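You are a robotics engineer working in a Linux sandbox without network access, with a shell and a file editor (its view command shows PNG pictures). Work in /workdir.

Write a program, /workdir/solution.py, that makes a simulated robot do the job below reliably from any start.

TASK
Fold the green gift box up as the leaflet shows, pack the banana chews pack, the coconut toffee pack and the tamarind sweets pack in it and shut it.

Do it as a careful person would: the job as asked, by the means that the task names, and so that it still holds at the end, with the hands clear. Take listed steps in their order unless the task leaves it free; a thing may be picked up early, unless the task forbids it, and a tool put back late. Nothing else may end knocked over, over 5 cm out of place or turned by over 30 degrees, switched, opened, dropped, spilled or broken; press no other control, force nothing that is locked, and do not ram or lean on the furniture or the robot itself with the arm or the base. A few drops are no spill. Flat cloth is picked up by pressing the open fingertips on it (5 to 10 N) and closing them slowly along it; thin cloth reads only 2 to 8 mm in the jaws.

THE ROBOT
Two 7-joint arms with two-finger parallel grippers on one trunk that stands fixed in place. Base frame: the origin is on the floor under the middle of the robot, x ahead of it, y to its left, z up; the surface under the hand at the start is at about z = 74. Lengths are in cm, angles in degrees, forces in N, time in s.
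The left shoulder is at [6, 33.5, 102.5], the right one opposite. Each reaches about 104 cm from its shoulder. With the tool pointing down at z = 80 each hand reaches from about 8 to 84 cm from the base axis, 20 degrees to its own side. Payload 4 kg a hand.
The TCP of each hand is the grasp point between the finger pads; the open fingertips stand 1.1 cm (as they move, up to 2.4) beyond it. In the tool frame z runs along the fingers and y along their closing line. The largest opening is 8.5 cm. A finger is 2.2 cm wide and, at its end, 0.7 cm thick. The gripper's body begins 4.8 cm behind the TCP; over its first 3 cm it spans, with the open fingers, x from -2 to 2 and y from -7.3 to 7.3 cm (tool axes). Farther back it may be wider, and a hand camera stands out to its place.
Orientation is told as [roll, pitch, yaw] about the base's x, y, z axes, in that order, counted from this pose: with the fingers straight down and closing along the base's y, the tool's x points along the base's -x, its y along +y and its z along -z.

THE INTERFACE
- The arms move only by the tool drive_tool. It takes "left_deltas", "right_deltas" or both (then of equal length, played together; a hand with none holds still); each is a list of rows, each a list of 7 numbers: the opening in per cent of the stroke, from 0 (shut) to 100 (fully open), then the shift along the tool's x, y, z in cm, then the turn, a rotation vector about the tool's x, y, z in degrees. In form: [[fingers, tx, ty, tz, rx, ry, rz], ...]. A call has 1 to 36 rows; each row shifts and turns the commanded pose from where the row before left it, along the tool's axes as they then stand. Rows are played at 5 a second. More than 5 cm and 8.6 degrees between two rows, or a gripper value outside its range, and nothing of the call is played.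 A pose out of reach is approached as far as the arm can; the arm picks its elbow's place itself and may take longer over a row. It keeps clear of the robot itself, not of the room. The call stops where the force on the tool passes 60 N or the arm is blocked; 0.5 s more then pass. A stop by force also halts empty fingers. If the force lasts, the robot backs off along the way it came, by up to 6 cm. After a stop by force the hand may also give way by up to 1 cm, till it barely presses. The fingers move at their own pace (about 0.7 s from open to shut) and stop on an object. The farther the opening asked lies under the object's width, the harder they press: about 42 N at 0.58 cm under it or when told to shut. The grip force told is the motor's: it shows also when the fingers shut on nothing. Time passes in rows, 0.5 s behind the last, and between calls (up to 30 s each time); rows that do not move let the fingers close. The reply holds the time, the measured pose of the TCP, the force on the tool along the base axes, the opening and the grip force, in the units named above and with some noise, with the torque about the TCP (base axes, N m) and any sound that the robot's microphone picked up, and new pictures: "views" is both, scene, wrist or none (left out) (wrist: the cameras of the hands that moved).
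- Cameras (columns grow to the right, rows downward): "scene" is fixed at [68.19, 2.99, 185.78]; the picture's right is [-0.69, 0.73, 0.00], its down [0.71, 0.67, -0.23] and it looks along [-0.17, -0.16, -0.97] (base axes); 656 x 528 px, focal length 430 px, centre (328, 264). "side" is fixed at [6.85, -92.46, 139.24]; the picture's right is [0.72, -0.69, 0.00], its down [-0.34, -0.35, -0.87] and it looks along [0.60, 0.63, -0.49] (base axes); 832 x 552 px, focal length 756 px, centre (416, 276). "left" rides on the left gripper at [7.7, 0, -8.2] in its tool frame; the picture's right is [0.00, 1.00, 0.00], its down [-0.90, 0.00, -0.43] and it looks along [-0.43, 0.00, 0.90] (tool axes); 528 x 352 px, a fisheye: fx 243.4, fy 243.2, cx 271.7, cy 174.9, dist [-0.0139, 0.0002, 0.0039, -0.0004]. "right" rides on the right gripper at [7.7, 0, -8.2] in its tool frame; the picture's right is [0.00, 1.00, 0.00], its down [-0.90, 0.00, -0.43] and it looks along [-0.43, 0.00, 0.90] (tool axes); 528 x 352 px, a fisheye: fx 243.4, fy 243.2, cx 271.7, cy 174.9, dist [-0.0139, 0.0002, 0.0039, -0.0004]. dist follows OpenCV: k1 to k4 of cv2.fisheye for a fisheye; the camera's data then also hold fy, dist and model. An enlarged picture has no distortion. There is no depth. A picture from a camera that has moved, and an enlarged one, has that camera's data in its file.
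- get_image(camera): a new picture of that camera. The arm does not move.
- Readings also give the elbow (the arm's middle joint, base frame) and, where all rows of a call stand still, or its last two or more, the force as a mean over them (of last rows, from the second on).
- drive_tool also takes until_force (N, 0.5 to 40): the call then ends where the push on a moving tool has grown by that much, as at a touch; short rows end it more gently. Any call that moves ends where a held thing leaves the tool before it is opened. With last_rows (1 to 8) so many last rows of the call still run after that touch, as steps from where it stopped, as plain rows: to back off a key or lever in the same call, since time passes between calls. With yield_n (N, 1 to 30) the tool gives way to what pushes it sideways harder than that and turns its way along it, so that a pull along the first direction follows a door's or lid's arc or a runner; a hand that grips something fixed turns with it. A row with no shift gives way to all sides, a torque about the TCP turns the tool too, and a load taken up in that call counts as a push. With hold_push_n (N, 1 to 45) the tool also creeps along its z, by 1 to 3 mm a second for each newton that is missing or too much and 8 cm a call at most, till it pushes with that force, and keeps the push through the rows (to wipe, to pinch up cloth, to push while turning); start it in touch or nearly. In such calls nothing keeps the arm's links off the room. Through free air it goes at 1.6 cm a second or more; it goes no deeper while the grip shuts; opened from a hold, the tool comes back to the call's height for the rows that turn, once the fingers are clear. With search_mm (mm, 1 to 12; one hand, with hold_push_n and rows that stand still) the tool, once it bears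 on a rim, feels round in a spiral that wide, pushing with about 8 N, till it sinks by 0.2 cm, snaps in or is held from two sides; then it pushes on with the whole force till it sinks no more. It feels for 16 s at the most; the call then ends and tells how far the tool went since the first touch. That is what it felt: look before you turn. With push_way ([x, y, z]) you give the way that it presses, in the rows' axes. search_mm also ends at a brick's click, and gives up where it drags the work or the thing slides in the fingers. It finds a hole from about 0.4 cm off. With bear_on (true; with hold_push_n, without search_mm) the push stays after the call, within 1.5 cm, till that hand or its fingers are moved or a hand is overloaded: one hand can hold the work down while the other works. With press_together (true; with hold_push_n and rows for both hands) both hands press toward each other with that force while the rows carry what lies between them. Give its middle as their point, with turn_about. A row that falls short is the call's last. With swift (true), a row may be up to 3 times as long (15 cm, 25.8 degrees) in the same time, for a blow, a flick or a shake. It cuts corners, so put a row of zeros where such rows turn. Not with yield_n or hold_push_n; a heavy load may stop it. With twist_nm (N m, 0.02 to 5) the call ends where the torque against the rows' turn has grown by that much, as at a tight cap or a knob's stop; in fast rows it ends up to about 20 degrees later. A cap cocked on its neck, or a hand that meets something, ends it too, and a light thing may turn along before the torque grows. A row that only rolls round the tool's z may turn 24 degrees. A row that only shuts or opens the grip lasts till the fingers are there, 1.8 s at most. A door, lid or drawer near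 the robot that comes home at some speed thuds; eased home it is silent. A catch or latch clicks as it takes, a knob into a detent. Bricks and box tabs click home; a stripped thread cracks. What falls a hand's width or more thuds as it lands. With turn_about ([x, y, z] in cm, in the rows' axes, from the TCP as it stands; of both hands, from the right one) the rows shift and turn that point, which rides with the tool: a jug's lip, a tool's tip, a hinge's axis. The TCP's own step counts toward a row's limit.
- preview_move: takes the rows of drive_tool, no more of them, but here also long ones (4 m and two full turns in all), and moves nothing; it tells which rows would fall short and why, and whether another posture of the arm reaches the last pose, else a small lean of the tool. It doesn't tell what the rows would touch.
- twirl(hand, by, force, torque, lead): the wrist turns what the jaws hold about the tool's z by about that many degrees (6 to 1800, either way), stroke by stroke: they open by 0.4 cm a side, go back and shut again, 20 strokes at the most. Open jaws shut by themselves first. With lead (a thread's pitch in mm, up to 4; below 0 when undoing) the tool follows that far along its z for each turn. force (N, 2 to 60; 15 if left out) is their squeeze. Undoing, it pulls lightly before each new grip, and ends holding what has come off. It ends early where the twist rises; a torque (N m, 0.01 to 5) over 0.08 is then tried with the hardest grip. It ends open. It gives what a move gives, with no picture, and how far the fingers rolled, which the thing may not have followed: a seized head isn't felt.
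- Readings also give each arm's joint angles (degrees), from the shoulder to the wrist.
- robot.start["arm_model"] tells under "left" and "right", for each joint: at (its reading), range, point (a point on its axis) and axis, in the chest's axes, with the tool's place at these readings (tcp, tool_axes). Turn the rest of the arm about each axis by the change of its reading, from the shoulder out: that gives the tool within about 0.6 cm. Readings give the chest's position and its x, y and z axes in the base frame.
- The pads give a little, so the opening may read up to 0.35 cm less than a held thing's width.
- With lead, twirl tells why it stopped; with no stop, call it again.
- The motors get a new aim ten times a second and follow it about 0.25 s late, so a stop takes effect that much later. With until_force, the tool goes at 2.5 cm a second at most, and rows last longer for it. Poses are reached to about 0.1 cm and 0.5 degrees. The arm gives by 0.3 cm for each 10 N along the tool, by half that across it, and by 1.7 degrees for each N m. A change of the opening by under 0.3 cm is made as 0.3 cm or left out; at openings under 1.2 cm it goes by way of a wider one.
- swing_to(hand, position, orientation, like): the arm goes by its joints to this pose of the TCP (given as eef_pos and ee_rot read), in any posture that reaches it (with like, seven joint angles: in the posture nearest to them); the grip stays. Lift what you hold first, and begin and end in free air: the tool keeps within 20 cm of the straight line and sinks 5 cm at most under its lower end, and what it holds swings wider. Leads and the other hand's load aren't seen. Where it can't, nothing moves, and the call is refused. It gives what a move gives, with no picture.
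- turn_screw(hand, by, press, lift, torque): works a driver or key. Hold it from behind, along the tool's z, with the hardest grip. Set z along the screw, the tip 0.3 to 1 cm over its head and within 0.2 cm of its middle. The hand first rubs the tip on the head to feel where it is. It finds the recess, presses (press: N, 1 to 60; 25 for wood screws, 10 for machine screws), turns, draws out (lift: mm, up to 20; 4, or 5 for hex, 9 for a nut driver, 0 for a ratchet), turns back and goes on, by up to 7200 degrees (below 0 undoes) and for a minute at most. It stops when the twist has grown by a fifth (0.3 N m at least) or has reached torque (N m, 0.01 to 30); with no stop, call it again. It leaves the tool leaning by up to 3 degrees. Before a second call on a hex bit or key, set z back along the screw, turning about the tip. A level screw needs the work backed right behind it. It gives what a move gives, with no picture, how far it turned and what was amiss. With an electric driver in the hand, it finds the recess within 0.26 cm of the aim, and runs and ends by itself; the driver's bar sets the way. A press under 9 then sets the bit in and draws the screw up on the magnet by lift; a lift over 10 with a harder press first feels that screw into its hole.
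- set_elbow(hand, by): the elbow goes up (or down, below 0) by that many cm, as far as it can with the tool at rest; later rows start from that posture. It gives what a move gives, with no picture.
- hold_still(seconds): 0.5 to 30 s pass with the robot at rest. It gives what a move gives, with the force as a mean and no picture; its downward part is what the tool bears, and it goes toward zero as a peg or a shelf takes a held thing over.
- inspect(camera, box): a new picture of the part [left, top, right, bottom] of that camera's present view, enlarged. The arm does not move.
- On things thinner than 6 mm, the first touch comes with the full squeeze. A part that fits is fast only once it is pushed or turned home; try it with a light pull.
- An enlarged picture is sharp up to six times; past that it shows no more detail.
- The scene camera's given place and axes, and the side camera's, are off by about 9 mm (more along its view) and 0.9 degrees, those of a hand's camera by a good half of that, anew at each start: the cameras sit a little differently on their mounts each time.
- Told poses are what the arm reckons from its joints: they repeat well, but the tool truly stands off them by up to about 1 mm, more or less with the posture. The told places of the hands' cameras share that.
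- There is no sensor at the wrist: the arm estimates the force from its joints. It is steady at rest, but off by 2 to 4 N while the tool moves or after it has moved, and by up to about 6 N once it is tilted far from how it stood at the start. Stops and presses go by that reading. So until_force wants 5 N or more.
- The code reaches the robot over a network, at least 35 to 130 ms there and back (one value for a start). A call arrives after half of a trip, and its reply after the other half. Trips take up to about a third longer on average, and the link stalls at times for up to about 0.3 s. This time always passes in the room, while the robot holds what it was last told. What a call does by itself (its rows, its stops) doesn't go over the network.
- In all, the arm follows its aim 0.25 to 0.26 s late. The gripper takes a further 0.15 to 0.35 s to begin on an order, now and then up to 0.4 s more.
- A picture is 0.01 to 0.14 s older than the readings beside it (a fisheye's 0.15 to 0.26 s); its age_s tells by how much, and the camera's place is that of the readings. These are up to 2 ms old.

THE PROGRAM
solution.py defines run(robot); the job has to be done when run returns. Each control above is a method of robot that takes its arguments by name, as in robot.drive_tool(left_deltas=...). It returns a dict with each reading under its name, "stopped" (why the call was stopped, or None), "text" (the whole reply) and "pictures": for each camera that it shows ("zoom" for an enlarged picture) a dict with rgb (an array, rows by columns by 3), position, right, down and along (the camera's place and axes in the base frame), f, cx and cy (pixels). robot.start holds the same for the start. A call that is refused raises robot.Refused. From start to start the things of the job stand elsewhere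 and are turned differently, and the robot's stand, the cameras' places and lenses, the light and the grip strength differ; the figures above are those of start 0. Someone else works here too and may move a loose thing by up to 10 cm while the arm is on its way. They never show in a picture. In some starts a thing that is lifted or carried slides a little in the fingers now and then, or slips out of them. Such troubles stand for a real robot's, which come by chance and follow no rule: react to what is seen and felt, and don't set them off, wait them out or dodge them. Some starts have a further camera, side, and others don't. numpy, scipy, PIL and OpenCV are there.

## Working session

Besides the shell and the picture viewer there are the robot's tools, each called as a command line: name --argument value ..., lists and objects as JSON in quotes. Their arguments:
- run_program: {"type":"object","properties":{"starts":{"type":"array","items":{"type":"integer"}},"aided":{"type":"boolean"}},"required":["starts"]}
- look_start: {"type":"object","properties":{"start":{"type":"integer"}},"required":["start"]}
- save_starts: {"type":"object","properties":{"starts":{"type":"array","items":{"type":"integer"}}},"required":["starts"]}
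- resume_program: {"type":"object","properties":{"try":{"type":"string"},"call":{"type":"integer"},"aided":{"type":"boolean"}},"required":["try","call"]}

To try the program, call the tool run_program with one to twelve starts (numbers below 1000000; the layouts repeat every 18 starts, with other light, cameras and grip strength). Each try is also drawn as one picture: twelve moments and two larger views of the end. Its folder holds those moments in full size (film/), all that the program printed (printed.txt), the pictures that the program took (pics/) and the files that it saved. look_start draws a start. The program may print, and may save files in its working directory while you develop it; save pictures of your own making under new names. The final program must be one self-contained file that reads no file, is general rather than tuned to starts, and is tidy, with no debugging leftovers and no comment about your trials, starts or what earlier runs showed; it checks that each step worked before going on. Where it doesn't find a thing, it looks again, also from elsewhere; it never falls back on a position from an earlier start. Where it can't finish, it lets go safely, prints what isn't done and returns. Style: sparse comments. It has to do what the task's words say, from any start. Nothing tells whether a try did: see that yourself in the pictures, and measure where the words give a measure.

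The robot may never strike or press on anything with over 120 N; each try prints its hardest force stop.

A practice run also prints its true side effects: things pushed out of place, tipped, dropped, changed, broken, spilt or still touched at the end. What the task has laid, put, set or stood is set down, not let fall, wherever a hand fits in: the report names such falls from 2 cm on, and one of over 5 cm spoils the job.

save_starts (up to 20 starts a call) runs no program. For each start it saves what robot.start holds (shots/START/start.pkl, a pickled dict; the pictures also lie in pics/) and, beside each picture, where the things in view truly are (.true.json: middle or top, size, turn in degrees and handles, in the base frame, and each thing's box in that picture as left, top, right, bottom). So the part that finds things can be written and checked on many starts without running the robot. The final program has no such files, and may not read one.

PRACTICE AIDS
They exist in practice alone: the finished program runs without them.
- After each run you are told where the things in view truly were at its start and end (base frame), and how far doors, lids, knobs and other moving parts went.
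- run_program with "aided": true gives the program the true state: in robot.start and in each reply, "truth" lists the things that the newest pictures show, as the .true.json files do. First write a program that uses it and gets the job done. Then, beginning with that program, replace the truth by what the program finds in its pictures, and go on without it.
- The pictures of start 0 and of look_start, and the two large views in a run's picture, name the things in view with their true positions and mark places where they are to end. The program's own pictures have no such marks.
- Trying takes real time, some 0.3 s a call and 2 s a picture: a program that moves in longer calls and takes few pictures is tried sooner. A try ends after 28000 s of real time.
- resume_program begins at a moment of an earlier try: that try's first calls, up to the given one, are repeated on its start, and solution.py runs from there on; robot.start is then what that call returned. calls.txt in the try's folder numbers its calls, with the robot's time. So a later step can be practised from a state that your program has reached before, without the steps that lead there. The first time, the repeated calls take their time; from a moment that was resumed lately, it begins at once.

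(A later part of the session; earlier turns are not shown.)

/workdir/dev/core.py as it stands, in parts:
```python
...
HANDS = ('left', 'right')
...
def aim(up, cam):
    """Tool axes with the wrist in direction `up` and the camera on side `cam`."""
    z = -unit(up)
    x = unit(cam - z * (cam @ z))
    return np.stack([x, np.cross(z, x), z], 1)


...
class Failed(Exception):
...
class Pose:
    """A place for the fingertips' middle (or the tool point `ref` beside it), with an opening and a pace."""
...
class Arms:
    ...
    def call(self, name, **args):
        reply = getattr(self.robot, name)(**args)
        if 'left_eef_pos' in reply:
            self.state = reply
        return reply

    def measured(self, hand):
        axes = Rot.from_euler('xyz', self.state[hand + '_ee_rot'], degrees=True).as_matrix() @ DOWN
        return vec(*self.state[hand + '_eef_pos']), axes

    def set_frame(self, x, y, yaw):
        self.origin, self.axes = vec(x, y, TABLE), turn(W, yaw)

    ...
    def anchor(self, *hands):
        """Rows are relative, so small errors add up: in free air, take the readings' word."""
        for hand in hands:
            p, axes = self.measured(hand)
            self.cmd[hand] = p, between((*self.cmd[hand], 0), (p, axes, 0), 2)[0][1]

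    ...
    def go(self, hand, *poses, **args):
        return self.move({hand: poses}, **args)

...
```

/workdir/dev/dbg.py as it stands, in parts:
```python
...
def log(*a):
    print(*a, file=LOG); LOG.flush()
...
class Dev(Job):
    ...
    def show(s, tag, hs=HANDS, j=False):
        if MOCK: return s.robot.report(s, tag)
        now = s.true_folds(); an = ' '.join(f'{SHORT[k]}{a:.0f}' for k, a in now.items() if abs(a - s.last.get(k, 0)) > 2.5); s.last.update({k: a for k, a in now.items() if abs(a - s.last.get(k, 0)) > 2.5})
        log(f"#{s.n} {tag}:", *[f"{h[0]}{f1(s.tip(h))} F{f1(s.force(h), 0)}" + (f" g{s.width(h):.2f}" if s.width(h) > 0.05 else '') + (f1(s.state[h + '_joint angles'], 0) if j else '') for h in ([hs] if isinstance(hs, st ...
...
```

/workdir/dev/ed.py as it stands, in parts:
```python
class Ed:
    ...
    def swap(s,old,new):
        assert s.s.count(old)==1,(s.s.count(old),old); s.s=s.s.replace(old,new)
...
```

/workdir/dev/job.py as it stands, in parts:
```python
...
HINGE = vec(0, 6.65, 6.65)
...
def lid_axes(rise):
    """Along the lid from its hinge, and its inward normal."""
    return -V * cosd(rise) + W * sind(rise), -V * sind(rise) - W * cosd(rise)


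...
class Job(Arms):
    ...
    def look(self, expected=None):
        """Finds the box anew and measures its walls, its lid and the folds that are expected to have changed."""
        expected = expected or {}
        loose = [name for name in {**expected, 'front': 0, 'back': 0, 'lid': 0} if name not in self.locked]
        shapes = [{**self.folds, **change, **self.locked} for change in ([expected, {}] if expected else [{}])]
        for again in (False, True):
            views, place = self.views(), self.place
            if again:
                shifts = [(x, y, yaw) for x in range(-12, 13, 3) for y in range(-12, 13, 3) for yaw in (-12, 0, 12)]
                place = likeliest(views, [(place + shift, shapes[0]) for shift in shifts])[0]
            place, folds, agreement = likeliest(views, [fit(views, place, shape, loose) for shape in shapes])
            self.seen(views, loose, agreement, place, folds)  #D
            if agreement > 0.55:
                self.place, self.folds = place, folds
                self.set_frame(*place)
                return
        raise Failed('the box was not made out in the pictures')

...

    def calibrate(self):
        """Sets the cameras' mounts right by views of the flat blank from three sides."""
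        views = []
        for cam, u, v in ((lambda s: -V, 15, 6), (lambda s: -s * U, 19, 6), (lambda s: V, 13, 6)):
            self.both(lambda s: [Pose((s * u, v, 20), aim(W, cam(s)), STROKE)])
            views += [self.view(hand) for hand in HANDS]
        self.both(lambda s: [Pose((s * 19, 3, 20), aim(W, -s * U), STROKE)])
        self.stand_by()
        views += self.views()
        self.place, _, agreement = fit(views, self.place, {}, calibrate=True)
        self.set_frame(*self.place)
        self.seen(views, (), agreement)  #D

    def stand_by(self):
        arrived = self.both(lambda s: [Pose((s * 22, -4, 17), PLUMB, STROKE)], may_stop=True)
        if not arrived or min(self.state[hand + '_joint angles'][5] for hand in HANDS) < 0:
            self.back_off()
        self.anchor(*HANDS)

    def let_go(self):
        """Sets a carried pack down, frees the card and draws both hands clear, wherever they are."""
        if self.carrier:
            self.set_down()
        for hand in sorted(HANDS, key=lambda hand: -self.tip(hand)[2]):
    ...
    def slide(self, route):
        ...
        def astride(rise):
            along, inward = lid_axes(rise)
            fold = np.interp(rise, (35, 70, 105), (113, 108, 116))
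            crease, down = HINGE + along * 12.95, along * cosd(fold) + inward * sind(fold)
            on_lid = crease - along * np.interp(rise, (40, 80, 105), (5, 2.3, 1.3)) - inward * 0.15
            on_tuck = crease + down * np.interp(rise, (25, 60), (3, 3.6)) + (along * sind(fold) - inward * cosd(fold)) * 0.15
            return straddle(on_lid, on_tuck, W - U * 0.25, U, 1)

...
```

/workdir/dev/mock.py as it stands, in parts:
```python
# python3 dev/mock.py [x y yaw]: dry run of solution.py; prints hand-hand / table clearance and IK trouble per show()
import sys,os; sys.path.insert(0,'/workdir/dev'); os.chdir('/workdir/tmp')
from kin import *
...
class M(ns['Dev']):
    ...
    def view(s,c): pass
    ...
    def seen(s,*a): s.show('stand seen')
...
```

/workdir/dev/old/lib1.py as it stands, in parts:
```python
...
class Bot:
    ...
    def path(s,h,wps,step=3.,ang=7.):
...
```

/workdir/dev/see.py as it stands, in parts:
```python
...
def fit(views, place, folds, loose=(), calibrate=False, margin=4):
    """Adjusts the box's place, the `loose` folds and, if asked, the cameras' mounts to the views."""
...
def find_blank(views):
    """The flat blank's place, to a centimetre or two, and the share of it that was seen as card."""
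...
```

```bash
cd /workdir; sed -n 330,700p dev/job.py; cat dev/dbg.py
```

```text
            near, turned, strokes = (1.2, 2.5, 8) if stop is route[-1] else (3.5, 10, 2)
            for _ in range(strokes):
                if np.linalg.norm((stop - self.place)[:2]) < near and abs(wrap(stop[2] - self.place[2])) < turned:
                    break
                self.drag(stop)
        if np.linalg.norm((route[-1] - self.place)[:2]) > 3 or abs(wrap(route[-1][2] - self.place[2])) > 5:
            raise Failed('the blank could not be slid into place')

    def lay_out(self):
        views = self.survey()
        route = plan_route(self.place, table_top(views, self.place, self.packs.values(), 1))
        table = table_top(views, self.place, self.packs.values(), 2)
        room = needed_room(self.place, route)
        self.planned(table, route, room)  #D
        self.clear_the_way(table, room)
        self.slide(route)
        self.calibrate()

    # Folding

    def press(self, hand, u, v, axes, gap, depth):
        """Holds the card down with the fingertips."""
        at = vec(u, v, CARD + 0.77 * abs(axes[2, 0]))
        self.go(hand, Pose(at - axes[:, 2] * 10, axes, gap), Pose(at + W * 0.8, axes, gap), Pose(at - W * depth, axes, gap, 0.5))
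        self.show('hold', hand)  #D

    def unpress(self, hand):
        self.go(hand, self.here(hand, W * 2.2, step=0.7), self.here(hand, W * 2.2 - self.here(hand).axes[:, 2] * 9))

    def check_grip(self, *hands):
        if min(map(self.width, hands)) < CARD / 2:
            raise Failed('the card is not in the jaws')

    def pry(self, s, u, v, length, cam):
        """A fingertip butts against a flat flap's edge and carries it up round its crease at u."""
        hand, axes = HAND[s], aim(W, cam)
        pose = lambda out, w, step: Pose((s * (u + out), v, w), axes, 0, step, axes.T @ U * -s * 0.65)
        self.go(hand, pose(length + 1, 8, 3))
        for depth in (0.2, 0.35, 0.5):
            self.go(hand, pose(length + 1, 0.8, 2))
            self.anchor(hand)
            self.go(hand, pose(length + 1, -depth, 0.35), pose(length - 0.9, -depth, 0.35))
            radius = s * self.tip(hand)[0] - u - 1.35
            self.show(f'edge {radius + 0.7 - length:.2f}', hand)  #D
            if self.tip(hand)[2] < 0.2 and radius > length - 1.4:
                break
            self.go(hand, self.here(hand, W * 1.2))
        else:
            raise Failed('the fingertip did not catch the edge')
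        self.go(hand, *[pose(radius * cosd(a) + 0.13 * sind(a), 0.15 + radius * sind(a) - 0.13 * cosd(a) - 0.2 * max(0, 1 - a / 10), 0.6)
                        for a in range(0, 73, 4)])
        self.show('pried', hand)  #D
        self.wait(1)
        self.go(hand, self.here(hand, (s * 0.7, 0, 1.2), step=0.7), self.here(hand, (s * 3, 0, 4)))

    def raise_back(self):
        """The left hand takes the lid by its wing and overbends the back wall."""
        def wing(wall, fold, lid, gap=0, step=1.5):
            axes = turn(U, wall + lid)
            crease = vec(0, 6.65, 0.15) + turn(U, wall) @ V * 6.5 + axes @ vec(-9.7, 5.85, 0)
            out = axes @ vec(-cosd(fold), 0, sind(fold))
            return Pose(crease + out * 2, aim(out, axes @ V), gap, step)

        self.go('left', Pose((-17, 20, 10), aim(W, U)))
        if self.folds.get(('wing', -1), 0) < 20:
            self.press('right', 4, 20.5, aim(tilt(20, -V), -V), STROKE, 1.4)
            self.pry(-1, 9.7, 20.5, 5.5, V)
            self.unpress('right')
        self.press('right', -3, -3.5, aim(tilt(33, -V), -V), STROKE, 1.5)
        self.go('left', *scoop(-1, 9.7, 19, 5.5, V), wing(0, 45, 0, 1.6, 0.5), *[wing(0, 45, 0)] * 4)
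        self.show('wing', 'left')  #D
        self.check_grip('left')
        self.go('left', *[wing(a, np.interp(a, (5, 70, 120, 160), (45, 0, 0, -20)), np.interp(a, (100, 160), (0, -50)))
                          for a in range(5, 161, 5)])
        self.show('160', 'left', 1)  #D
        self.wait(25)
        self.go('left', *[wing(a, np.interp(a, (85, 160), (5, -20)), np.interp(a, (85, 160), (-15, -50))) for a in range(155, 84, -5)])
        self.go('left', *[self.here('left', gap=5)] * 4, self.here('left', U * -7, 5))
        self.unpress('right')
        self.go('left', Pose((-22, 0, 16), aim(tilt(30, -U), U)))

    def raise_front(self):
        """The right hand takes the front wall by its ear and overbends it."""
        def ear(wall, gap=0, step=1.5):
            fold, radial = np.interp(wall, (0, 90, 160), (42, 0, -40)), turn(-U, wall) @ -V
            out = turn(-U, wall) @ vec(cosd(fold), 0, sind(fold))
            return Pose(vec(10.5, -6.65, 0.15) + radial * 3.6 + out * 2.4, aim(out * cosd(14) + radial * sind(14), radial), gap, step)

        self.both(lambda s: [Pose((19 * s + 3, -9, 13), PLUMB)])
        if self.folds.get(('front ear', 1), 0) < 20:
            self.press('left', -2, -8.5, aim(tilt(10, -V), -V), STROKE, 1.4)
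            self.pry(1, 10.5, -9.5, 6.2, -V)
            self.unpress('left')
        self.press('left', -1, 1.8, aim(tilt(6, -V), -V), STROKE, 1.7)
        self.go('right', *scoop(1, 10.5, -10.3, 6.2, -V), ear(0, 1.6, 0.5), *[ear(0)] * 4)
        self.show('ear', 'right')  #D
        self.check_grip('right')
        self.go('right', *[ear(a) for a in range(5, 151, 5)])
        self.show('150', 'right', 1)  #D
        self.wait(20)
        self.go('right', *[ear(a) for a in range(145, 84, -5)])
        self.go('right', *[self.here('right', gap=4)] * 4, self.here('right', self.here('right').axes[:, 2] * -7, 4))
        self.unpress('left')
        self.go('right', Pose((24, -5, 14), aim(tilt(42, U), -V)))

    def sweep_ear(self, s, t):
        """A fingertip sweeps the front (t = -1) or back (t = 1) ear round its crease, well past square."""
        def pose(a, radius=4.8, clear=0.0, w=0.0, step=1.2):
            along, outer = vec(s * cosd(a), -t * sind(a), 0), vec(s * sind(a), t * cosd(a), 0)
            axes = aim(tilt(42, s * U) - V * (np.interp(a, (70, 140), (0, 0.35)) if t > 0 else 0), -V)
            thick = np.abs(axes[:, :2].T @ outer) @ (1.1, 0.65)
            return Pose(vec(s * 10.5, t * 6.75, 1.1 + w) + along * radius + outer * (0.15 + thick + clear), axes, 0, step)

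        self.go(HAND[s], pose(-22, 7.5, 1, 8, 3), pose(-22, 7.5, 1, 0, 2), pose(-22, 5.3, 1),
                *[pose(a, np.interp(a, (30, 90), (5.3, 4.8))) for a in range(-22, 155, 8)], pose(155))
        self.wait(4)
        self.go(HAND[s], *[pose(a, step=2) for a in range(155, 59, -15)], pose(60, 6, 1.5, 1, 2), pose(60, 9, 2, 9, 3))

    def turn_ears_in(self, s):
        self.go(HAND[s], Pose((s * 24, -3, 12), aim(tilt(42, s * U), -V)))
        self.press(HAND[-s], -s * 3, -0.5, aim(tilt(6, -V), -V), 7, 1.4)
        self.sweep_ear(s, -1)
        self.sweep_ear(s, 1)
        self.unpress(HAND[-s])

    def raise_side(self, s):
        """Creases the inner wall, lifts the side flap by it and pushes the outer wall upright."""
        hand = HAND[s]

        def under(u, w, gap, step=1.0):
            return Pose(vec(s * u, 0, w) - vec(s * cosd(54), 0, -sind(54)) * gap / 2, aim(tilt(54, s * U), -V), gap, step)

        def push(u, w, step=1.0, lean=42):
            return Pose((s * u, 0, w), aim(tilt(lean, s * U), -s * U), 0, step)

        self.move({hand: [Pose((s * 26, 0, 12), PLUMB)], HAND[-s]: [Pose((-s * 8, 0, 14), aim(tilt(10, -s * U), s * U - V), 3)]})
        self.press(HAND[-s], -s * 3.7, 0.3, aim(tilt(20, -s * U), s * U), 2, 1.5)
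        self.pry(s, 18, 0, 6.3, -V)
        self.go(hand, under(26.5, 6, 7, 3), under(25.5, 0.7, 7, 2), under(19.2, 0.7, 7), under(17.8, 3, 7.5),
                under(15.8, 4.3, STROKE), under(14, 4.8, STROKE))
        self.wait(1)
        self.go(hand, under(17, 5, STROKE, 2), under(24, 8, STROKE, 2), push(24, 7, 2), push(21, 3.3, 2, 52),
                push(18, 3.5, 1, 52), push(16, 5.2, 1, 50), push(13.8, 6.6, 1, 46), push(11.3, 7.3))
        self.wait(3)
        self.go(hand, push(12.5, 7.6, 0.6), push(18.5, 8, 2), Pose((s * 24, 0, 12), aim(tilt(30, s * U), -V), 5))
        self.unpress(HAND[-s])

    def roll_side(self, s):
        """Rolls the inner wall down over the ears, clamps the wall and presses its tabs home."""
        hand, helper = HAND[s], HAND[-s]

        def roll(u, w, gap, lean, step=1.0, back=14):
            axes = aim(tilt(lean, s * U), V) @ turn(V, back)
            return Pose((s * u, 2.2, w), axes, gap, step, (-1.1, np.sign(axes[0, 1]) * -s * gap / 2, 0))

        def clamp(w, gap, step=0.3, back=38):
            return roll(10.53 - gap / 2, w, gap, 0, step, back)

        def hold(w, gap, step=0.25):
            return Pose((-s * 10.5, 0, w), aim(W, s * U), gap, step)

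        self.move({hand: [Pose((s * 26, 0, 13), aim(tilt(50, s * U), -V), 3)], helper: [hold(14, STROKE, 3)]})
        if self.folds.get(('inner', -s), 0) < 60:
            # Closing on the far ears' top edges draws the front and back walls upright.
            self.go(helper, hold(7.8, STROKE, 2), hold(6.6, STROKE, 0.5), hold(6.2, 7), hold(5.8, 5.5), *[hold(5.6, 4.4)] * 2)
        else:
            self.go(helper, hold(8, 4.4, 2), hold(5.8, 4.4, 0.4))
        self.show('drawn', helper, 1)  #D
        self.go(hand, Pose((s * 23, 0, 9), aim(tilt(50, s * U), W), 3), roll(18.5, 10, 5, 50, 2), roll(14, 11, 6.5, 50, 1.5),
                roll(9.8, 10.8, 6.5, 50), roll(7.2, 9.3, 6.4, 48), roll(6.3, 7.4, 5.9, 36), roll(6.5, 5.8, 5.1, 26),
                roll(7.1, 4.3, 4.15, 16), roll(8.2, 3.2, 2.9, 7, back=18), roll(9, 2.6, 2.2, 0, back=22))
        self.show('down', hand, 1)  #D
        self.go(hand, roll(9, 2.4, 2.2, 0, back=38), clamp(2.4, 1.5), *[clamp(2.4, 0.2)] * 5)
        self.show('clamp', hand, 1)  #D
        self.go(helper, self.here(helper, W * 2, step=0.7), self.here(helper, W * 7))
        self.go(hand, clamp(2.4, 1.2))
        for depth in (-0.7, -0.9, -0.9, -1.0, -1.0):
            clicked = False
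            for pose in (clamp(1.1, 1.2), clamp(1.1, 0.6), clamp(depth, 0.6, 0.25), clamp(depth, 1.3, 0.25), clamp(depth, 1.3)):
                self.go(hand, pose, may_stop=True)
                clicked |= 'click' in self.state['text']
            self.show('pressed', hand)  #D
            if clicked:
                self.locked.update({(name, s): 90 for name in ('top', 'inner', 'front ear', 'back ear')})
                break
        self.go(hand, clamp(2.4, 1.3, 0.6), *[clamp(2.4, 4, 0.6)] * 4, clamp(5, 4, 1.5, 20), clamp(11, 4, 2, 10),
                Pose((s * 20, 0, 14), aim(W, -s * U)), may_stop=True)

    def crease_wings(self):
        """Both hands grip the lid's wings and fold them in, each in turn past square."""
        def pose(s, fold, gap, lift=0, step=1.5, rise=100, back=0):
            along, inward = lid_axes(rise)
            out = s * U * cosd(fold) + inward * sind(fold)
            return Pose(HINGE + s * 9.7 * U + along * (8.3 + lift) + out * 3.3 - inward * back, aim(along + out * 0.25, -out), gap, step)

        self.both(lambda s: [Pose((s * 17, 5, 23), aim(W, -s * U), 8), pose(s, 0, 8, 6, 3, back=1.7), pose(s, 0, 8, back=1.7),
                             pose(s, 0, 4, back=0.8), pose(s, 0, 2), *[pose(s, 0, 0)] * 4])
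        self.show('wings', HANDS, 1)  #D
        self.check_grip(*HANDS)
        self.both(lambda s: [pose(s, a, 0) for a in range(8, 81, 8)])
        for first in HAND:
            self.both(lambda s: [pose(s, a if s == first else 85, 0) for a in range(88, 121, 8)])
            self.wait(3)
            self.both(lambda s: [pose(s, a if s == first else 85, 0) for a in range(112, 85, -8)])
        self.both(lambda s: [pose(s, a, 0, rise=105) for a in (80, 72, 64)] + [pose(s, 64, 3, rise=105)] * 4
                  + [pose(s, 64, 3, 5, rise=105), Pose((s * 20, 3, 23), aim(W, -s * U), 3)])

    def pinch_wings(self):
        """Pinches the wings flat against the lid, from where they spring back to square."""
        along, inward = lid_axes(108)

        def pose(s, out, front, back, step=1.0):
            at = HINGE + s * (9.7 + out) * U + along * 7.3
            return straddle(at - inward * (0.15 + back), at + inward * front, s * U + along * 0.65, along, step)

        away = lambda s: Pose((s * 22, 3, 24), aim(tilt(20, s * U), -s * U), 4)
        self.both(lambda s: [away(s), pose(s, 8, 3.2, 1.5, 3), pose(s, 4, 3.2, 1.5), pose(s, 0.3, 3.3, 1.2), pose(s, -2.2, 3, 0.3),
                             pose(s, -2.9, 2.2, 0), *[pose(s, -3, 1.55, 0)] * 2])
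        self.show('pinched', HANDS, 1)  #D
        self.wait(6)
        self.both(lambda s: [pose(s, -2.8, 2.5, 0), pose(s, -2, 3.3, 0), pose(s, 0, 3.3, 0), pose(s, 3, 3.3, 1, 1.5),
                             pose(s, 9, 3.3, 1, 3), away(s)])

    def hold_wall(self):
        axes = aim(tilt(24, -V), -V)
        self.go('right', Pose((16, -4, 16), axes, 4), Pose((10.5, -3, 9), axes, 4), Pose((10.5, -1.5, 4.3), axes, 4, 1.5),
                *[Pose((10.5, -1.5, 4.3), axes, 0)] * 3)
        self.show('holds', 'right')  #D

    def free_wall(self):
        self.go('right', *[self.here('right', gap=4)] * 3, self.here('right', W * 6, 4))

    def crease_tuck(self):
        """The left hand grips the tuck flap and overbends it while the right holds the box."""
        def pose(rise, fold, gap, lift=0, step=1.5, back=0):
            along, inward = lid_axes(rise)
            out = along * cosd(fold) + inward * sind(fold)
            up = out * cosd(25) - U * sind(25)
            return Pose(HINGE + along * 12.95 + out * 2.8 - U * 2 + up * lift - inward * back, aim(up, U), gap, step)

        bent = lambda fold: pose(np.interp(fold, (20, 136), (96, 148)), fold, 0)
        self.hold_wall()
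        self.go('left', Pose((-14, 8, 29), aim(W, U), STROKE), pose(96, 0, STROKE, 6, 3, 2.8), pose(96, 0, STROKE, back=2.8),
                pose(96, 0, 4, back=1), *[pose(96, 0, 0)] * 4)
        self.show('tuck', 'left', 1)  #D
        self.check_grip(*HANDS)
        self.go('left', *[bent(a) for a in range(8, 137, 8)])
        self.show('folded', 'left', 1)  #D
        self.wait(4)
        self.go('left', *[bent(a) for a in range(128, 79, -8)], pose(118, 76, 0), *[pose(118, 76, 3)] * 4, pose(118, 76, 3, 4.5, 2),
                Pose((-12, 2, 26), aim(W, U), 3))
        self.free_wall()

    def tip_lid(self):
        """A fingertip pushes the lid from behind until it stays about upright."""
        pose = lambda u, v, w, step=3.0: Pose((u, v, w), aim(W, U), 0, step)
        self.go('left', pose(-12, 4, 26), pose(0, 15, 24), pose(0, 16.5, 16), pose(0, 6.8, 16.5, 1.2))
        self.wait(2)
        self.go('left', pose(0, 12, 17, 1.2), pose(0, 12, 24), pose(-14, 2, 25))

    def shut(self):
        """Jaws astride the tuck's crease keep it folded in while they bring the lid down."""
        def astride(rise):
            along, inward = lid_axes(rise)
            fold = np.interp(rise, (35, 70, 105), (113, 108, 116))
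            crease, down = HINGE + along * 12.95, along * cosd(fold) + inward * sind(fold)
            on_lid = crease - along * np.interp(rise, (40, 80, 105), (5, 2.3, 1.3)) - inward * 0.15
            on_tuck = crease + down * np.interp(rise, (25, 60), (3, 3.6)) + (along * sind(fold) - inward * cosd(fold)) * 0.15
            return straddle(on_lid, on_tuck, W - U * 0.25, U, 1)

        def on_top(rise):
            along, inward = lid_axes(rise)
            at = HINGE + along * 8.2 - inward * 0.15
            return straddle(at, at - V * 6.8 + W * 0.3, W, U, 0.4)

        over = lambda u, v, w, step=3.0: Pose((u, v, w), aim(W, U), 5, step)
        self.go('left', over(-12, 4, 26), over(0, 7.6, 24), over(0, 7.3, 21.5, 1), over(0, 7, 19, 1), astride(95))
        self.show('astride', 'left', 1)  #D
        self.go('left', *[astride(rise) for rise in (*range(90, 29, -5), 27, 24, 20, 17)])
        self.show('low', 'left', 1)  #D
        self.go('left', *[on_top(rise) for rise in (17, 12, 6, 0, -3)])
        self.show('shut', 'left')  #D
        self.wait(15)
        self.go('left', self.here('left', W * 3, step=0.5), self.here('left', (-12, 0, 10)))

    def fold(self, what, step, wanted, others=None, look=None):
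        """Does a step until the `wanted` folds are seen within their (least, usual, most) angles."""
        for _ in range(TRIES):
            try:
                step()
                self.stand_by()
            except Failed as trouble:
                log('TROUBLE', what, trouble); self.show('trouble', j=True)  #D
                self.back_off()
            (look or self.look)({**{name: usual for name, (_, usual, _) in wanted.items()}, **(others or {})})
            if all(least < self.folds[name] < most for name, (least, _, most) in wanted.items()):
                return
            log('NOT DONE', what)  #D
        raise Failed(f'could not {what}')

    def lock_side(self, s):
        self.fold('raise a side', lambda: self.raise_side(s), {('outer', s): (30, 48, 75)}, {('inner', s): 30})
        for _ in range(TRIES):
            self.fold('roll a side in', lambda: self.roll_side(s), {('outer', s): (80, 90, 100)}, {('top', s): 90, ('inner', s): 90})
            if ('inner', s) in self.locked:
                self.locked['outer', s] = 90
                return
        raise Failed("a side wall's tabs did not click home")

    def fold_walls(self):
        self.fold('raise the back wall', self.raise_back, {'back': (70, 87, 105)},
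                  {'lid': -19, ('wing', -1): 0, ('back ear', -1): -33, ('back ear', 1): -33})
        self.fold('raise the front wall', self.raise_front, {'front': (68, 84, 105)}, {('front ear', -1): -16, ('front ear', 1): 0})
        for s in (1, -1):
            self.fold('turn the ears in', lambda: self.turn_ears_in(s), {(ear, s): (65, 88, 115) for ear in ('front ear', 'back ear')})
        for s in HAND:
            self.lock_side(s)
        self.locked.update(front=90, back=90)

    def fold_lid(self):
        wings = lambda *angles: {('wing', s): angles for s in HAND}
        self.fold('crease the wings', self.crease_wings, wings(45, 64, 85), look=self.look_at_lid)
        self.fold('fold the wings in', self.pinch_wings, wings(86, 92, 104), look=self.look_at_lid)
        self.fold('crease the tuck flap', self.crease_tuck, {'tuck': (60, 76, 100)}, {'lid': -28}, self.look_at_lid)

    def close(self):
        self.fold('stand the lid up', self.tip_lid, {'lid': (-14, -5, 8)}, look=self.look_at_lid)
        self.fold('shut the lid', self.shut, {'lid': (86, 90, 98)}, {'tuck': 90})

    def work(self):
        self.lay_out()
        if ONLY_LAYOUT: return  #D
        self.fold_walls()
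        self.fold_lid()
        self.to_do.pop(0)
        for name in SLOTS:
            self.stow(name)
            self.to_do.pop(0)
        self.close()


# ---------------------------------------------------------------- dev only
import pickle, os, sys, time, traceback
LOG = open('log.txt', 'w')
RESUME = None; MOCK = False; ONLY_LAYOUT = False
np.set_printoptions(precision=1, suppress=True, linewidth=200)
def log(*a):
    print(*a, file=LOG); LOG.flush()
def f1(v, n=1): return '[' + ' '.join(f'{x:.{n}f}' for x in v) + ']'
KEY = {'front wall': 'front', 'back wall': 'back', 'lid': 'lid', 'tuck flap': 'tuck'}; SHORT = dict(front='FW', back='BW', lid='LID', tuck='TK')
for s_, S_ in ((-1, 'left'), (1, 'right')):
    for n_, k_, N_ in (('front ear', 'front ear', 'FE'), ('back ear', 'back ear', 'BE'), ('outer wall', 'outer', 'O'), ('wall top', 'top', 'T'), ('inner wall', 'inner', 'I'), ('lid wing', 'wing', 'W')):
        KEY[S_ + ' ' + n_] = k_, s_; SHORT[k_, s_] = S_[0].upper() + N_
def packed(o, f):
    o = dict(o); o['pictures'] = {k: dict(c, rgb=f(c['rgb'])) for k, c in o.get('pictures', {}).items()}; return o
png = lambda x: cv2.imencode('.png', x, [cv2.IMWRITE_PNG_COMPRESSION, 1])[1]
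class Replay:
    def __init__(s, robot):
        s.robot, s.Refused, s.old, s.k, s.rec = robot, robot.Refused, [], 0, open('replies.pkl', 'wb')
        if RESUME and robot.start['time'] > 0.5:
            f = open(f'/workdir/runs/{RESUME[0]}/replies.pkl', 'rb'); s.old = [pickle.load(f) for _ in range(RESUME[1] + 1)]
        s.start = s.next('start', lambda: robot.start)
    def next(s, name, get):
        if s.k < len(s.old):
            was, o = s.old[s.k]; assert was == name, (s.k, was, name)
            pickle.dump((name, o), s.rec); o = packed(o, lambda x: cv2.imdecode(x, 1))
            if s.k == len(s.old) - 1: LOG.seek(0); LOG.truncate(); log('resumed', s.k, o.get('time'), s.robot.start['time'])
        else:
            o = get(); pickle.dump((name, packed(o, png)), s.rec)
        s.rec.flush(); s.k += 1; return o
    def __getattr__(s, name): return lambda **kw: s.next(name, lambda: getattr(s.robot, name)(**kw))
class Dev(Job):
    def __init__(s, robot):
        if not MOCK: robot = Replay(robot)
        s.n = 0; s.T = {}; s.last = {}; Job.__init__(s, robot); s.take(s.state); s.looks = open('looks.pkl', 'wb')
    def take(s, o):
        for t in o.get('truth', []): t['t'] = s.n; s.T[t['name'].replace('green gift box ', '')] = t
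    def call(s, name, **kw):
        s.n += 1; o = Job.call(s, name, **kw); s.take(o)
        for l in o['text'].split('\n'):
            if any(k in l for k in ('sound', 'heard', 'click', 'short', 'stopped', 'reach')): log(f'   #{s.n}>>', l[:170])
        return o
    def true_place(s):
        t = s.T['green gift box']; c = np.array(t['centre']); a = t['yaw']; num = den = 0
        for n, (pu, pv) in {'left outer wall': (-10.83, 0), 'right outer wall': (10.83, 0), 'front wall': (0, -6.65), 'back wall': (0, 6.65)}.items():
            if n in s.T and s.T[n]['t'] == t['t']:
                d = np.array(s.T[n]['pivot']) - c; e = wrap(np.degrees(np.arctan2(d[1], d[0]) - np.arctan2(pv, pu)) - a)
                num += e * (pu * pu + pv * pv); den += pu * pu + pv * pv
        return vec(c[0], c[1], a + num / (den + 150))
    def true_folds(s, age=0): return {KEY[n]: t['now'] for n, t in s.T.items() if n in KEY and t['t'] >= s.n - age}
    def box_error(s):
        if 'green gift box' not in s.T or s.place is None: return ''
        e = s.true_place() - s.place; t = s.T['green gift box']
        return 'box' + f1([*(turn(W, -s.place[2]) @ e)[:2], wrap(e[2])]) + (f" tilt{t['tilt']}" if t['tilt'] else '')
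    def show(s, tag, hs=HANDS, j=False):
        if MOCK: return s.robot.report(s, tag)
        now = s.true_folds(); an = ' '.join(f'{SHORT[k]}{a:.0f}' for k, a in now.items() if abs(a - s.last.get(k, 0)) > 2.5); s.last.update({k: a for k, a in now.items() if abs(a - s.last.get(k, 0)) > 2.5})
        log(f"#{s.n} {tag}:", *[f"{h[0]}{f1(s.tip(h))} F{f1(s.force(h), 0)}" + (f" g{s.width(h):.2f}" if s.width(h) > 0.05 else '') + (f1(s.state[h + '_joint angles'], 0) if j else '') for h in ([hs] if isinstance(hs, str) else hs)], s.box_error(), an)
    def seen(s, views, loose, q, place=None, folds=None):
        true = s.true_folds(3); keep = s.place; s.place = keep if place is None else place; folds = s.folds if folds is None else folds
        pickle.dump(dict(n=s.n, views=[(dict(v.lens, rgb=png(v.lens['rgb'])), v.mount.copy()) for v in views], place=s.place, folds=dict(folds), before=dict(s.folds), loose=loose, true=true, true_place=s.true_place() if s.T else None), s.looks); s.looks.flush()
        log(f'#{s.n} LOOK t{s.state["time"]:.0f} {f1(s.place)} q{q:.2f}', s.box_error(), *[f'{SHORT[k]}{folds[k]:.0f}' + (f'/{true[k]:.0f}' if k in true else '') for k in loose]); s.place = keep
    def fold(s, what, *a, **k):
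        log(f'#{s.n} STEP', what); Job.fold(s, what, *a, **k)
    def found(s, name, match, place):
        t = next((t for n, t in s.T.items() if n.startswith(name)), None)
        log(f'#{s.n} {name} {match:.2f}', f1(place) if match else '', 'err' + f1([*(place[:2] - t['centre'][:2]), wrap(place[2] - t['yaw'], 180)]) if t and match else '')
    def planned(s, table, route, room):
        log('route', *map(lambda p: f1(p, 0), route))
        im = np.dstack([table * 120, (room < 0.5) * 120, table * 0]).astype(np.uint8)
        for n, p in s.packs.items(): im[cell(pack_corners(n, p))] = 255
        cv2.imwrite('plan.png', cv2.resize(im[::-1, ::-1], None, fx=3, fy=3, interpolation=0))


def run(robot):
    job = Dev(robot)
    try: job.work()
    except Exception:
        log(traceback.format_exc()[-700:]); job.show('FAILED', j=True); job.close_up(); job.let_go()
```

```bash
cd /workdir/dev; cp job.py old/job_049pre.py; cat > /tmp/e.py <<'EOF'
import sys; sys.path.insert(0, '/workdir/dev')
from ed import Ed
with Ed('job.py') as e:
    e.swap("""            if agreement > 0.55:
                self.place, self.folds = place, folds""", """            if agreement > 0.55 and (again or np.linalg.norm((place - self.place)[:2]) < 2):
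                self.place, self.folds = place, folds""")
    e.swap("""        self.place, _, agreement = fit(views, self.place, {}, calibrate=True)
        self.set_frame(*self.place)
        self.seen(views, (), agreement)  #D
""", """        self.place, _, agreement = fit(views, self.place, {}, calibrate=True)
        self.set_frame(*self.place)
        self.seen(views, (), agreement)  #D
        return agreement > 0.7
""")
    e.swap("""        self.slide(route)
        self.calibrate()
""", """        self.slide(route)
        if not self.calibrate():
            self.find_flat()
            self.slide(route[-1:])
            if not self.calibrate():
                raise Failed('the blank was not made out in the pictures')
""")
    e.swap("""        self.anchor(*HANDS)
        views = [self.view(hand) for hand in HANDS]
        self.place, _, agreement = fit(views, find_blank(views)[0], {})
        self.set_frame(*self.place)
        self.seen(views, (), agreement)  #D
""", """        self.anchor(*HANDS)
        self.find_flat()
""")
    e.swap("""    def calibrate(self):
""", """    def find_flat(self):
        views = [self.view(hand) for hand in HANDS]
        place, share = find_blank(views)
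        if share < 0.5:
            views.append(self.view('scene'))
            place, share = find_blank(views)
        self.place, _, agreement = fit(views, place, {})
        self.set_frame(*self.place)
        self.seen(views, (), agreement); log('   share', share)  #D

    def calibrate(self):
""")
    e.swap("""        over = lambda u, v, w, step=3.0: Pose((u, v, w), aim(W, U), 5, step)
        self.go('left', over(-12, 4, 26), over(0, 7.6, 24), over(0, 7.3, 21.5, 1), over(0, 7, 19, 1), astride(95))
        self.show('astride', 'left', 1)  #D
        self.go('left', *[astride(rise) for rise in (*range(90, 29, -5), 27, 24, 20, 17)])
        self.show('low', 'left', 1)  #D
""", """        def over(v, w, step=3.0):
            return Pose(HINGE + lid_axes(first)[0] * 12.95 + (0, v, w), aim(W, U), 5, step)

        first = 95 if self.folds['lid'] < 10 else 90 - min(self.folds['lid'], 90)
        self.go('left', Pose((-12, 4, 26), aim(W, U), 5), over(-0.2, 4.5))
        if first > 25:
            self.go('left', over(-0.5, 2, 1), over(-0.8, -0.5, 1),
                    *[astride(rise) for rise in (*range(95, 29, -5), 27, 24, 20, 17) if rise <= first + 3])
        self.show('low', 'left', 1)  #D
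""")
    e.swap("{'lid': (86, 90, 98)}", "{'lid': (85, 90, 180)}")
with Ed('core.py') as e:
    e.swap("""        reply = getattr(self.robot, name)(**args)
""", """        try:
            reply = getattr(self.robot, name)(**args)
        except self.robot.Refused as refusal:
            self.cmd = {hand: self.measured(hand) for hand in HANDS}
            raise Failed(str(refusal))
""")
EOF
python3 /tmp/e.py; cd ..; dev/mk; cat dev/ed.py; cat dev/mock.py | head -70; python3 dev/mock.py | tail -30
```

```text
class Ed:
    def __init__(s,p): s.p='/workdir/dev/'+p; s.s=open(s.p).read()
    def swap(s,old,new):
        assert s.s.count(old)==1,(s.s.count(old),old); s.s=s.s.replace(old,new)
    def block(s,a,b,new):
        i=s.s.index(a); j=s.s.index(b,i) if b else len(s.s); s.s=s.s[:i]+new+s.s[j:]
    def __enter__(s): return s
    def __exit__(s,e,*a):
        if not e: open(s.p,'w').write(s.s)
# python3 dev/mock.py [x y yaw]: dry run of solution.py; prints hand-hand / table clearance and IK trouble per show()
import sys,os; sys.path.insert(0,'/workdir/dev'); os.chdir('/workdir/tmp')
from kin import *
D=np.diag([-1.,1,-1]); H=('left','right')
class Mock:
    class Refused(Exception): pass
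    def __init__(s):
        s.arm={h:Arm(h) for h in H}; s.q={h:np.array([1,34,-35,80,20,72,142.]) for h in H}; s.g={h:0 for h in H}; s.t=0
        s.p={h:s.arm[h].fk(s.q[h])[:2] for h in H}; s.start=s.read(); s.reset()
    def reset(s): s.hh=(8,'',''); s.tb=(9,''); s.ik={h:0 for h in H}; s.lim={h:(0,0,0) for h in H}
    def read(s):
        o={'stopped':None,'text':'click','time':s.t,'pictures':{}}
        for h in H:
            o[h+'_eef_pos']=s.p[h][0]; o[h+'_ee_rot']=Rot.from_matrix(s.p[h][1]@D).as_euler('xyz',degrees=True); o[h+'_gripper_width']=s.g[h]*.085
            o[h+'_contact_force']=[0,0,0]; o[h+'_joint angles']=s.q[h]; o[h+'_grip_force']=0; o[h+'_torque']=0
        return o
    def drive_tool(s,**k):
        n=len(k.get('left_deltas') or k['right_deltas']); s.t+=n*.2+.5
        for i in range(n):
            for h in H:
                if h+'_deltas' not in k: continue
                r=k[h+'_deltas'][i]; p,R=s.p[h]; assert np.linalg.norm(r[1:4])<=5 and np.linalg.norm(r[4:])<=8.6
                s.p[h]=(p+R@r[1:4],R@Rot.from_rotvec(r[4:],degrees=True).as_matrix()); s.g[h]=r[0]
                s.q[h],e,er=s.arm[h].ik(s.q[h],*s.p[h]); s.ik[h]=max(s.ik[h],e+er/3)
                z=abs(s.q[h]-s.arm[h].rng.mean(1))/np.diff(s.arm[h].rng)[:,0]*2; j=z.argmax(); s.lim[h]=max(s.lim[h],(z[j],j+1,s.q[h][j]))
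                P,L=world(*s.p[h],s.g[h]); m=~np.isin(L,('pad','follower')); j=P[m,2].argmin(); s.tb=min(s.tb,(P[m,2][j]-74,h[0]+L[m][j]))
            s.hh=min(s.hh,hh((*s.p['left'],s.g['left']),(*s.p['right'],s.g['right'])))
        return s.read()
    def swing_to(s,hand,position,orientation,like):
        R=Rot.from_euler('xyz',orientation,degrees=True).as_matrix()@D; s.p[hand]=(np.array(position),R); s.q[hand]=s.arm[hand].ik(np.array(like,float),*s.p[hand],200)[0]; return s.read()
    def hold_still(s,seconds): s.t+=seconds; return s.read()
    def __getattr__(s,n):
        if n in('inspect','get_image','set_elbow'): return lambda **k:s.read()
        raise AttributeError(n)
    def report(s,b,tag):
        t=f'{s.t:4.0f}s {tag}:'
        if s.hh[0]<3: t+=f' hands {s.hh[0]:.1f} {s.hh[1]}/{s.hh[2]}'
        if s.tb[0]<1.2: t+=f' table {s.tb[0]:.1f} {s.tb[1]}'
        for h in H:
            if s.ik[h]>0.3: t+=f' {h} IK {s.ik[h]:.1f}'
            if s.lim[h][0]>0.9: t+=f' {h} j{s.lim[h][1]}={s.lim[h][2]:.0f}'
            an={ns['SHORT'][k]:a for k,a in b.folds.items()}
        print(t,*[np.round(s.q[h]).astype(int) for h in H] if 'stand' in tag else ''); s.reset()
ns={}; exec(open('/workdir/solution.py').read(),ns); ns['RESUME']=None; ns['MOCK']=True
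class M(ns['Dev']):
    def look(s,e=None): s.folds.update(e or {}); s.show('stand')
    def lies_well(s,*a): return True
    def check_grip(s,*a): pass
    def tip(s,h): t=ns['Dev'].tip(s,h); return t+(np.sign(t[0])*0.9,0,0)*np.array(t[2]<0)
    def view(s,c): pass
    def views(s): return []
    def seen(s,*a): s.show('stand seen')
    def found(s,*a): pass
    def holds(s,*a): return True
    def sight_pack(s,side,name):
        s.set_frame(*s.packs[name]); ax=s.grip_axes(side,s.packs[name]); s.go(ns['HAND'][side],ns['Pose'](-ax[:,2]*13,ax,8.5,4))
    def lay_out(s):
        s.place=np.array([float(a) for a in sys.argv[1:4]] or ns['WORK']); s.set_frame(*s.place); s.packs=dict(banana=np.array([39,43,0.]),coconut=np.array([65,39,0.]),tamarind=np.array([45,-30,70.]))
        s.calibrate()
ns['fit']=lambda v,p,f,*a,**k:(p,f,1); ns['find_pack']=lambda *a,**k:(0.48,np.zeros(3))
M(Mock()).work()
 348s stand: table 1.1 rlink left j7=161 [-28  26 -39 105  19  56 161] [ -4  38 -54  94  33  65 122]
 353s drawn: left j7=159
 363s down:
 366s clamp:
 374s pressed:
 383s stand: left j7=162 [-27  25 -37 105  18  56 162] [ 23  27  -8  95   4  58 148]
 388s wings: left j7=160
 412s stand: left j7=162 [ 22   8 -19 108  22  50 127] [  8  41 -23  53   4  83 154]
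 421s pinched: left j7=162
 435s stand: left j7=160 [ 12   9 -30 108  25  50 125] [  7  42 -27  53   7  83 153]
 440s holds: left j7=160
 446s tuck: left j7=158
 450s folded:
 465s stand: left j7=161 [ 16   8 -26 108  24  50 126] [  4  43 -36  53  14  83 149]
 472s gripped: left j7=160
 475s stand: [-27  39 -47 106  36  51 142] [  6  32 -35  95  20  60 133]
 479s down:
 488s stand: [-36  30 -53 105  28  59 153] [  5  32 -36  95  21  60 133]
 493s gripped: left j7=158
 496s stand: [-30  42 -54 106  41  54 138] [  5  32 -36  95  21  60 133]
 501s down:
 509s stand: [-38  31 -55 105  29  60 151] [  5  32 -37  95  21  61 132]
 516s gripped:
 520s stand: [-38  31 -55 105  29  60 151] [ 10  41 -34  93  27  55 127]
 525s down:
 530s stand: [-39  33 -58 105  32  61 149] [  6  32 -35  95  20  60 133]
 547s stand: [ -5  12 -51 107  32  53 119] [  2  44 -41  53  17  84 147]
 560s low:
 563s shut:
 584s stand: left j7=159 [-30  27 -42 105  21  56 159] [  3  33 -40  94  23  61 130]
```

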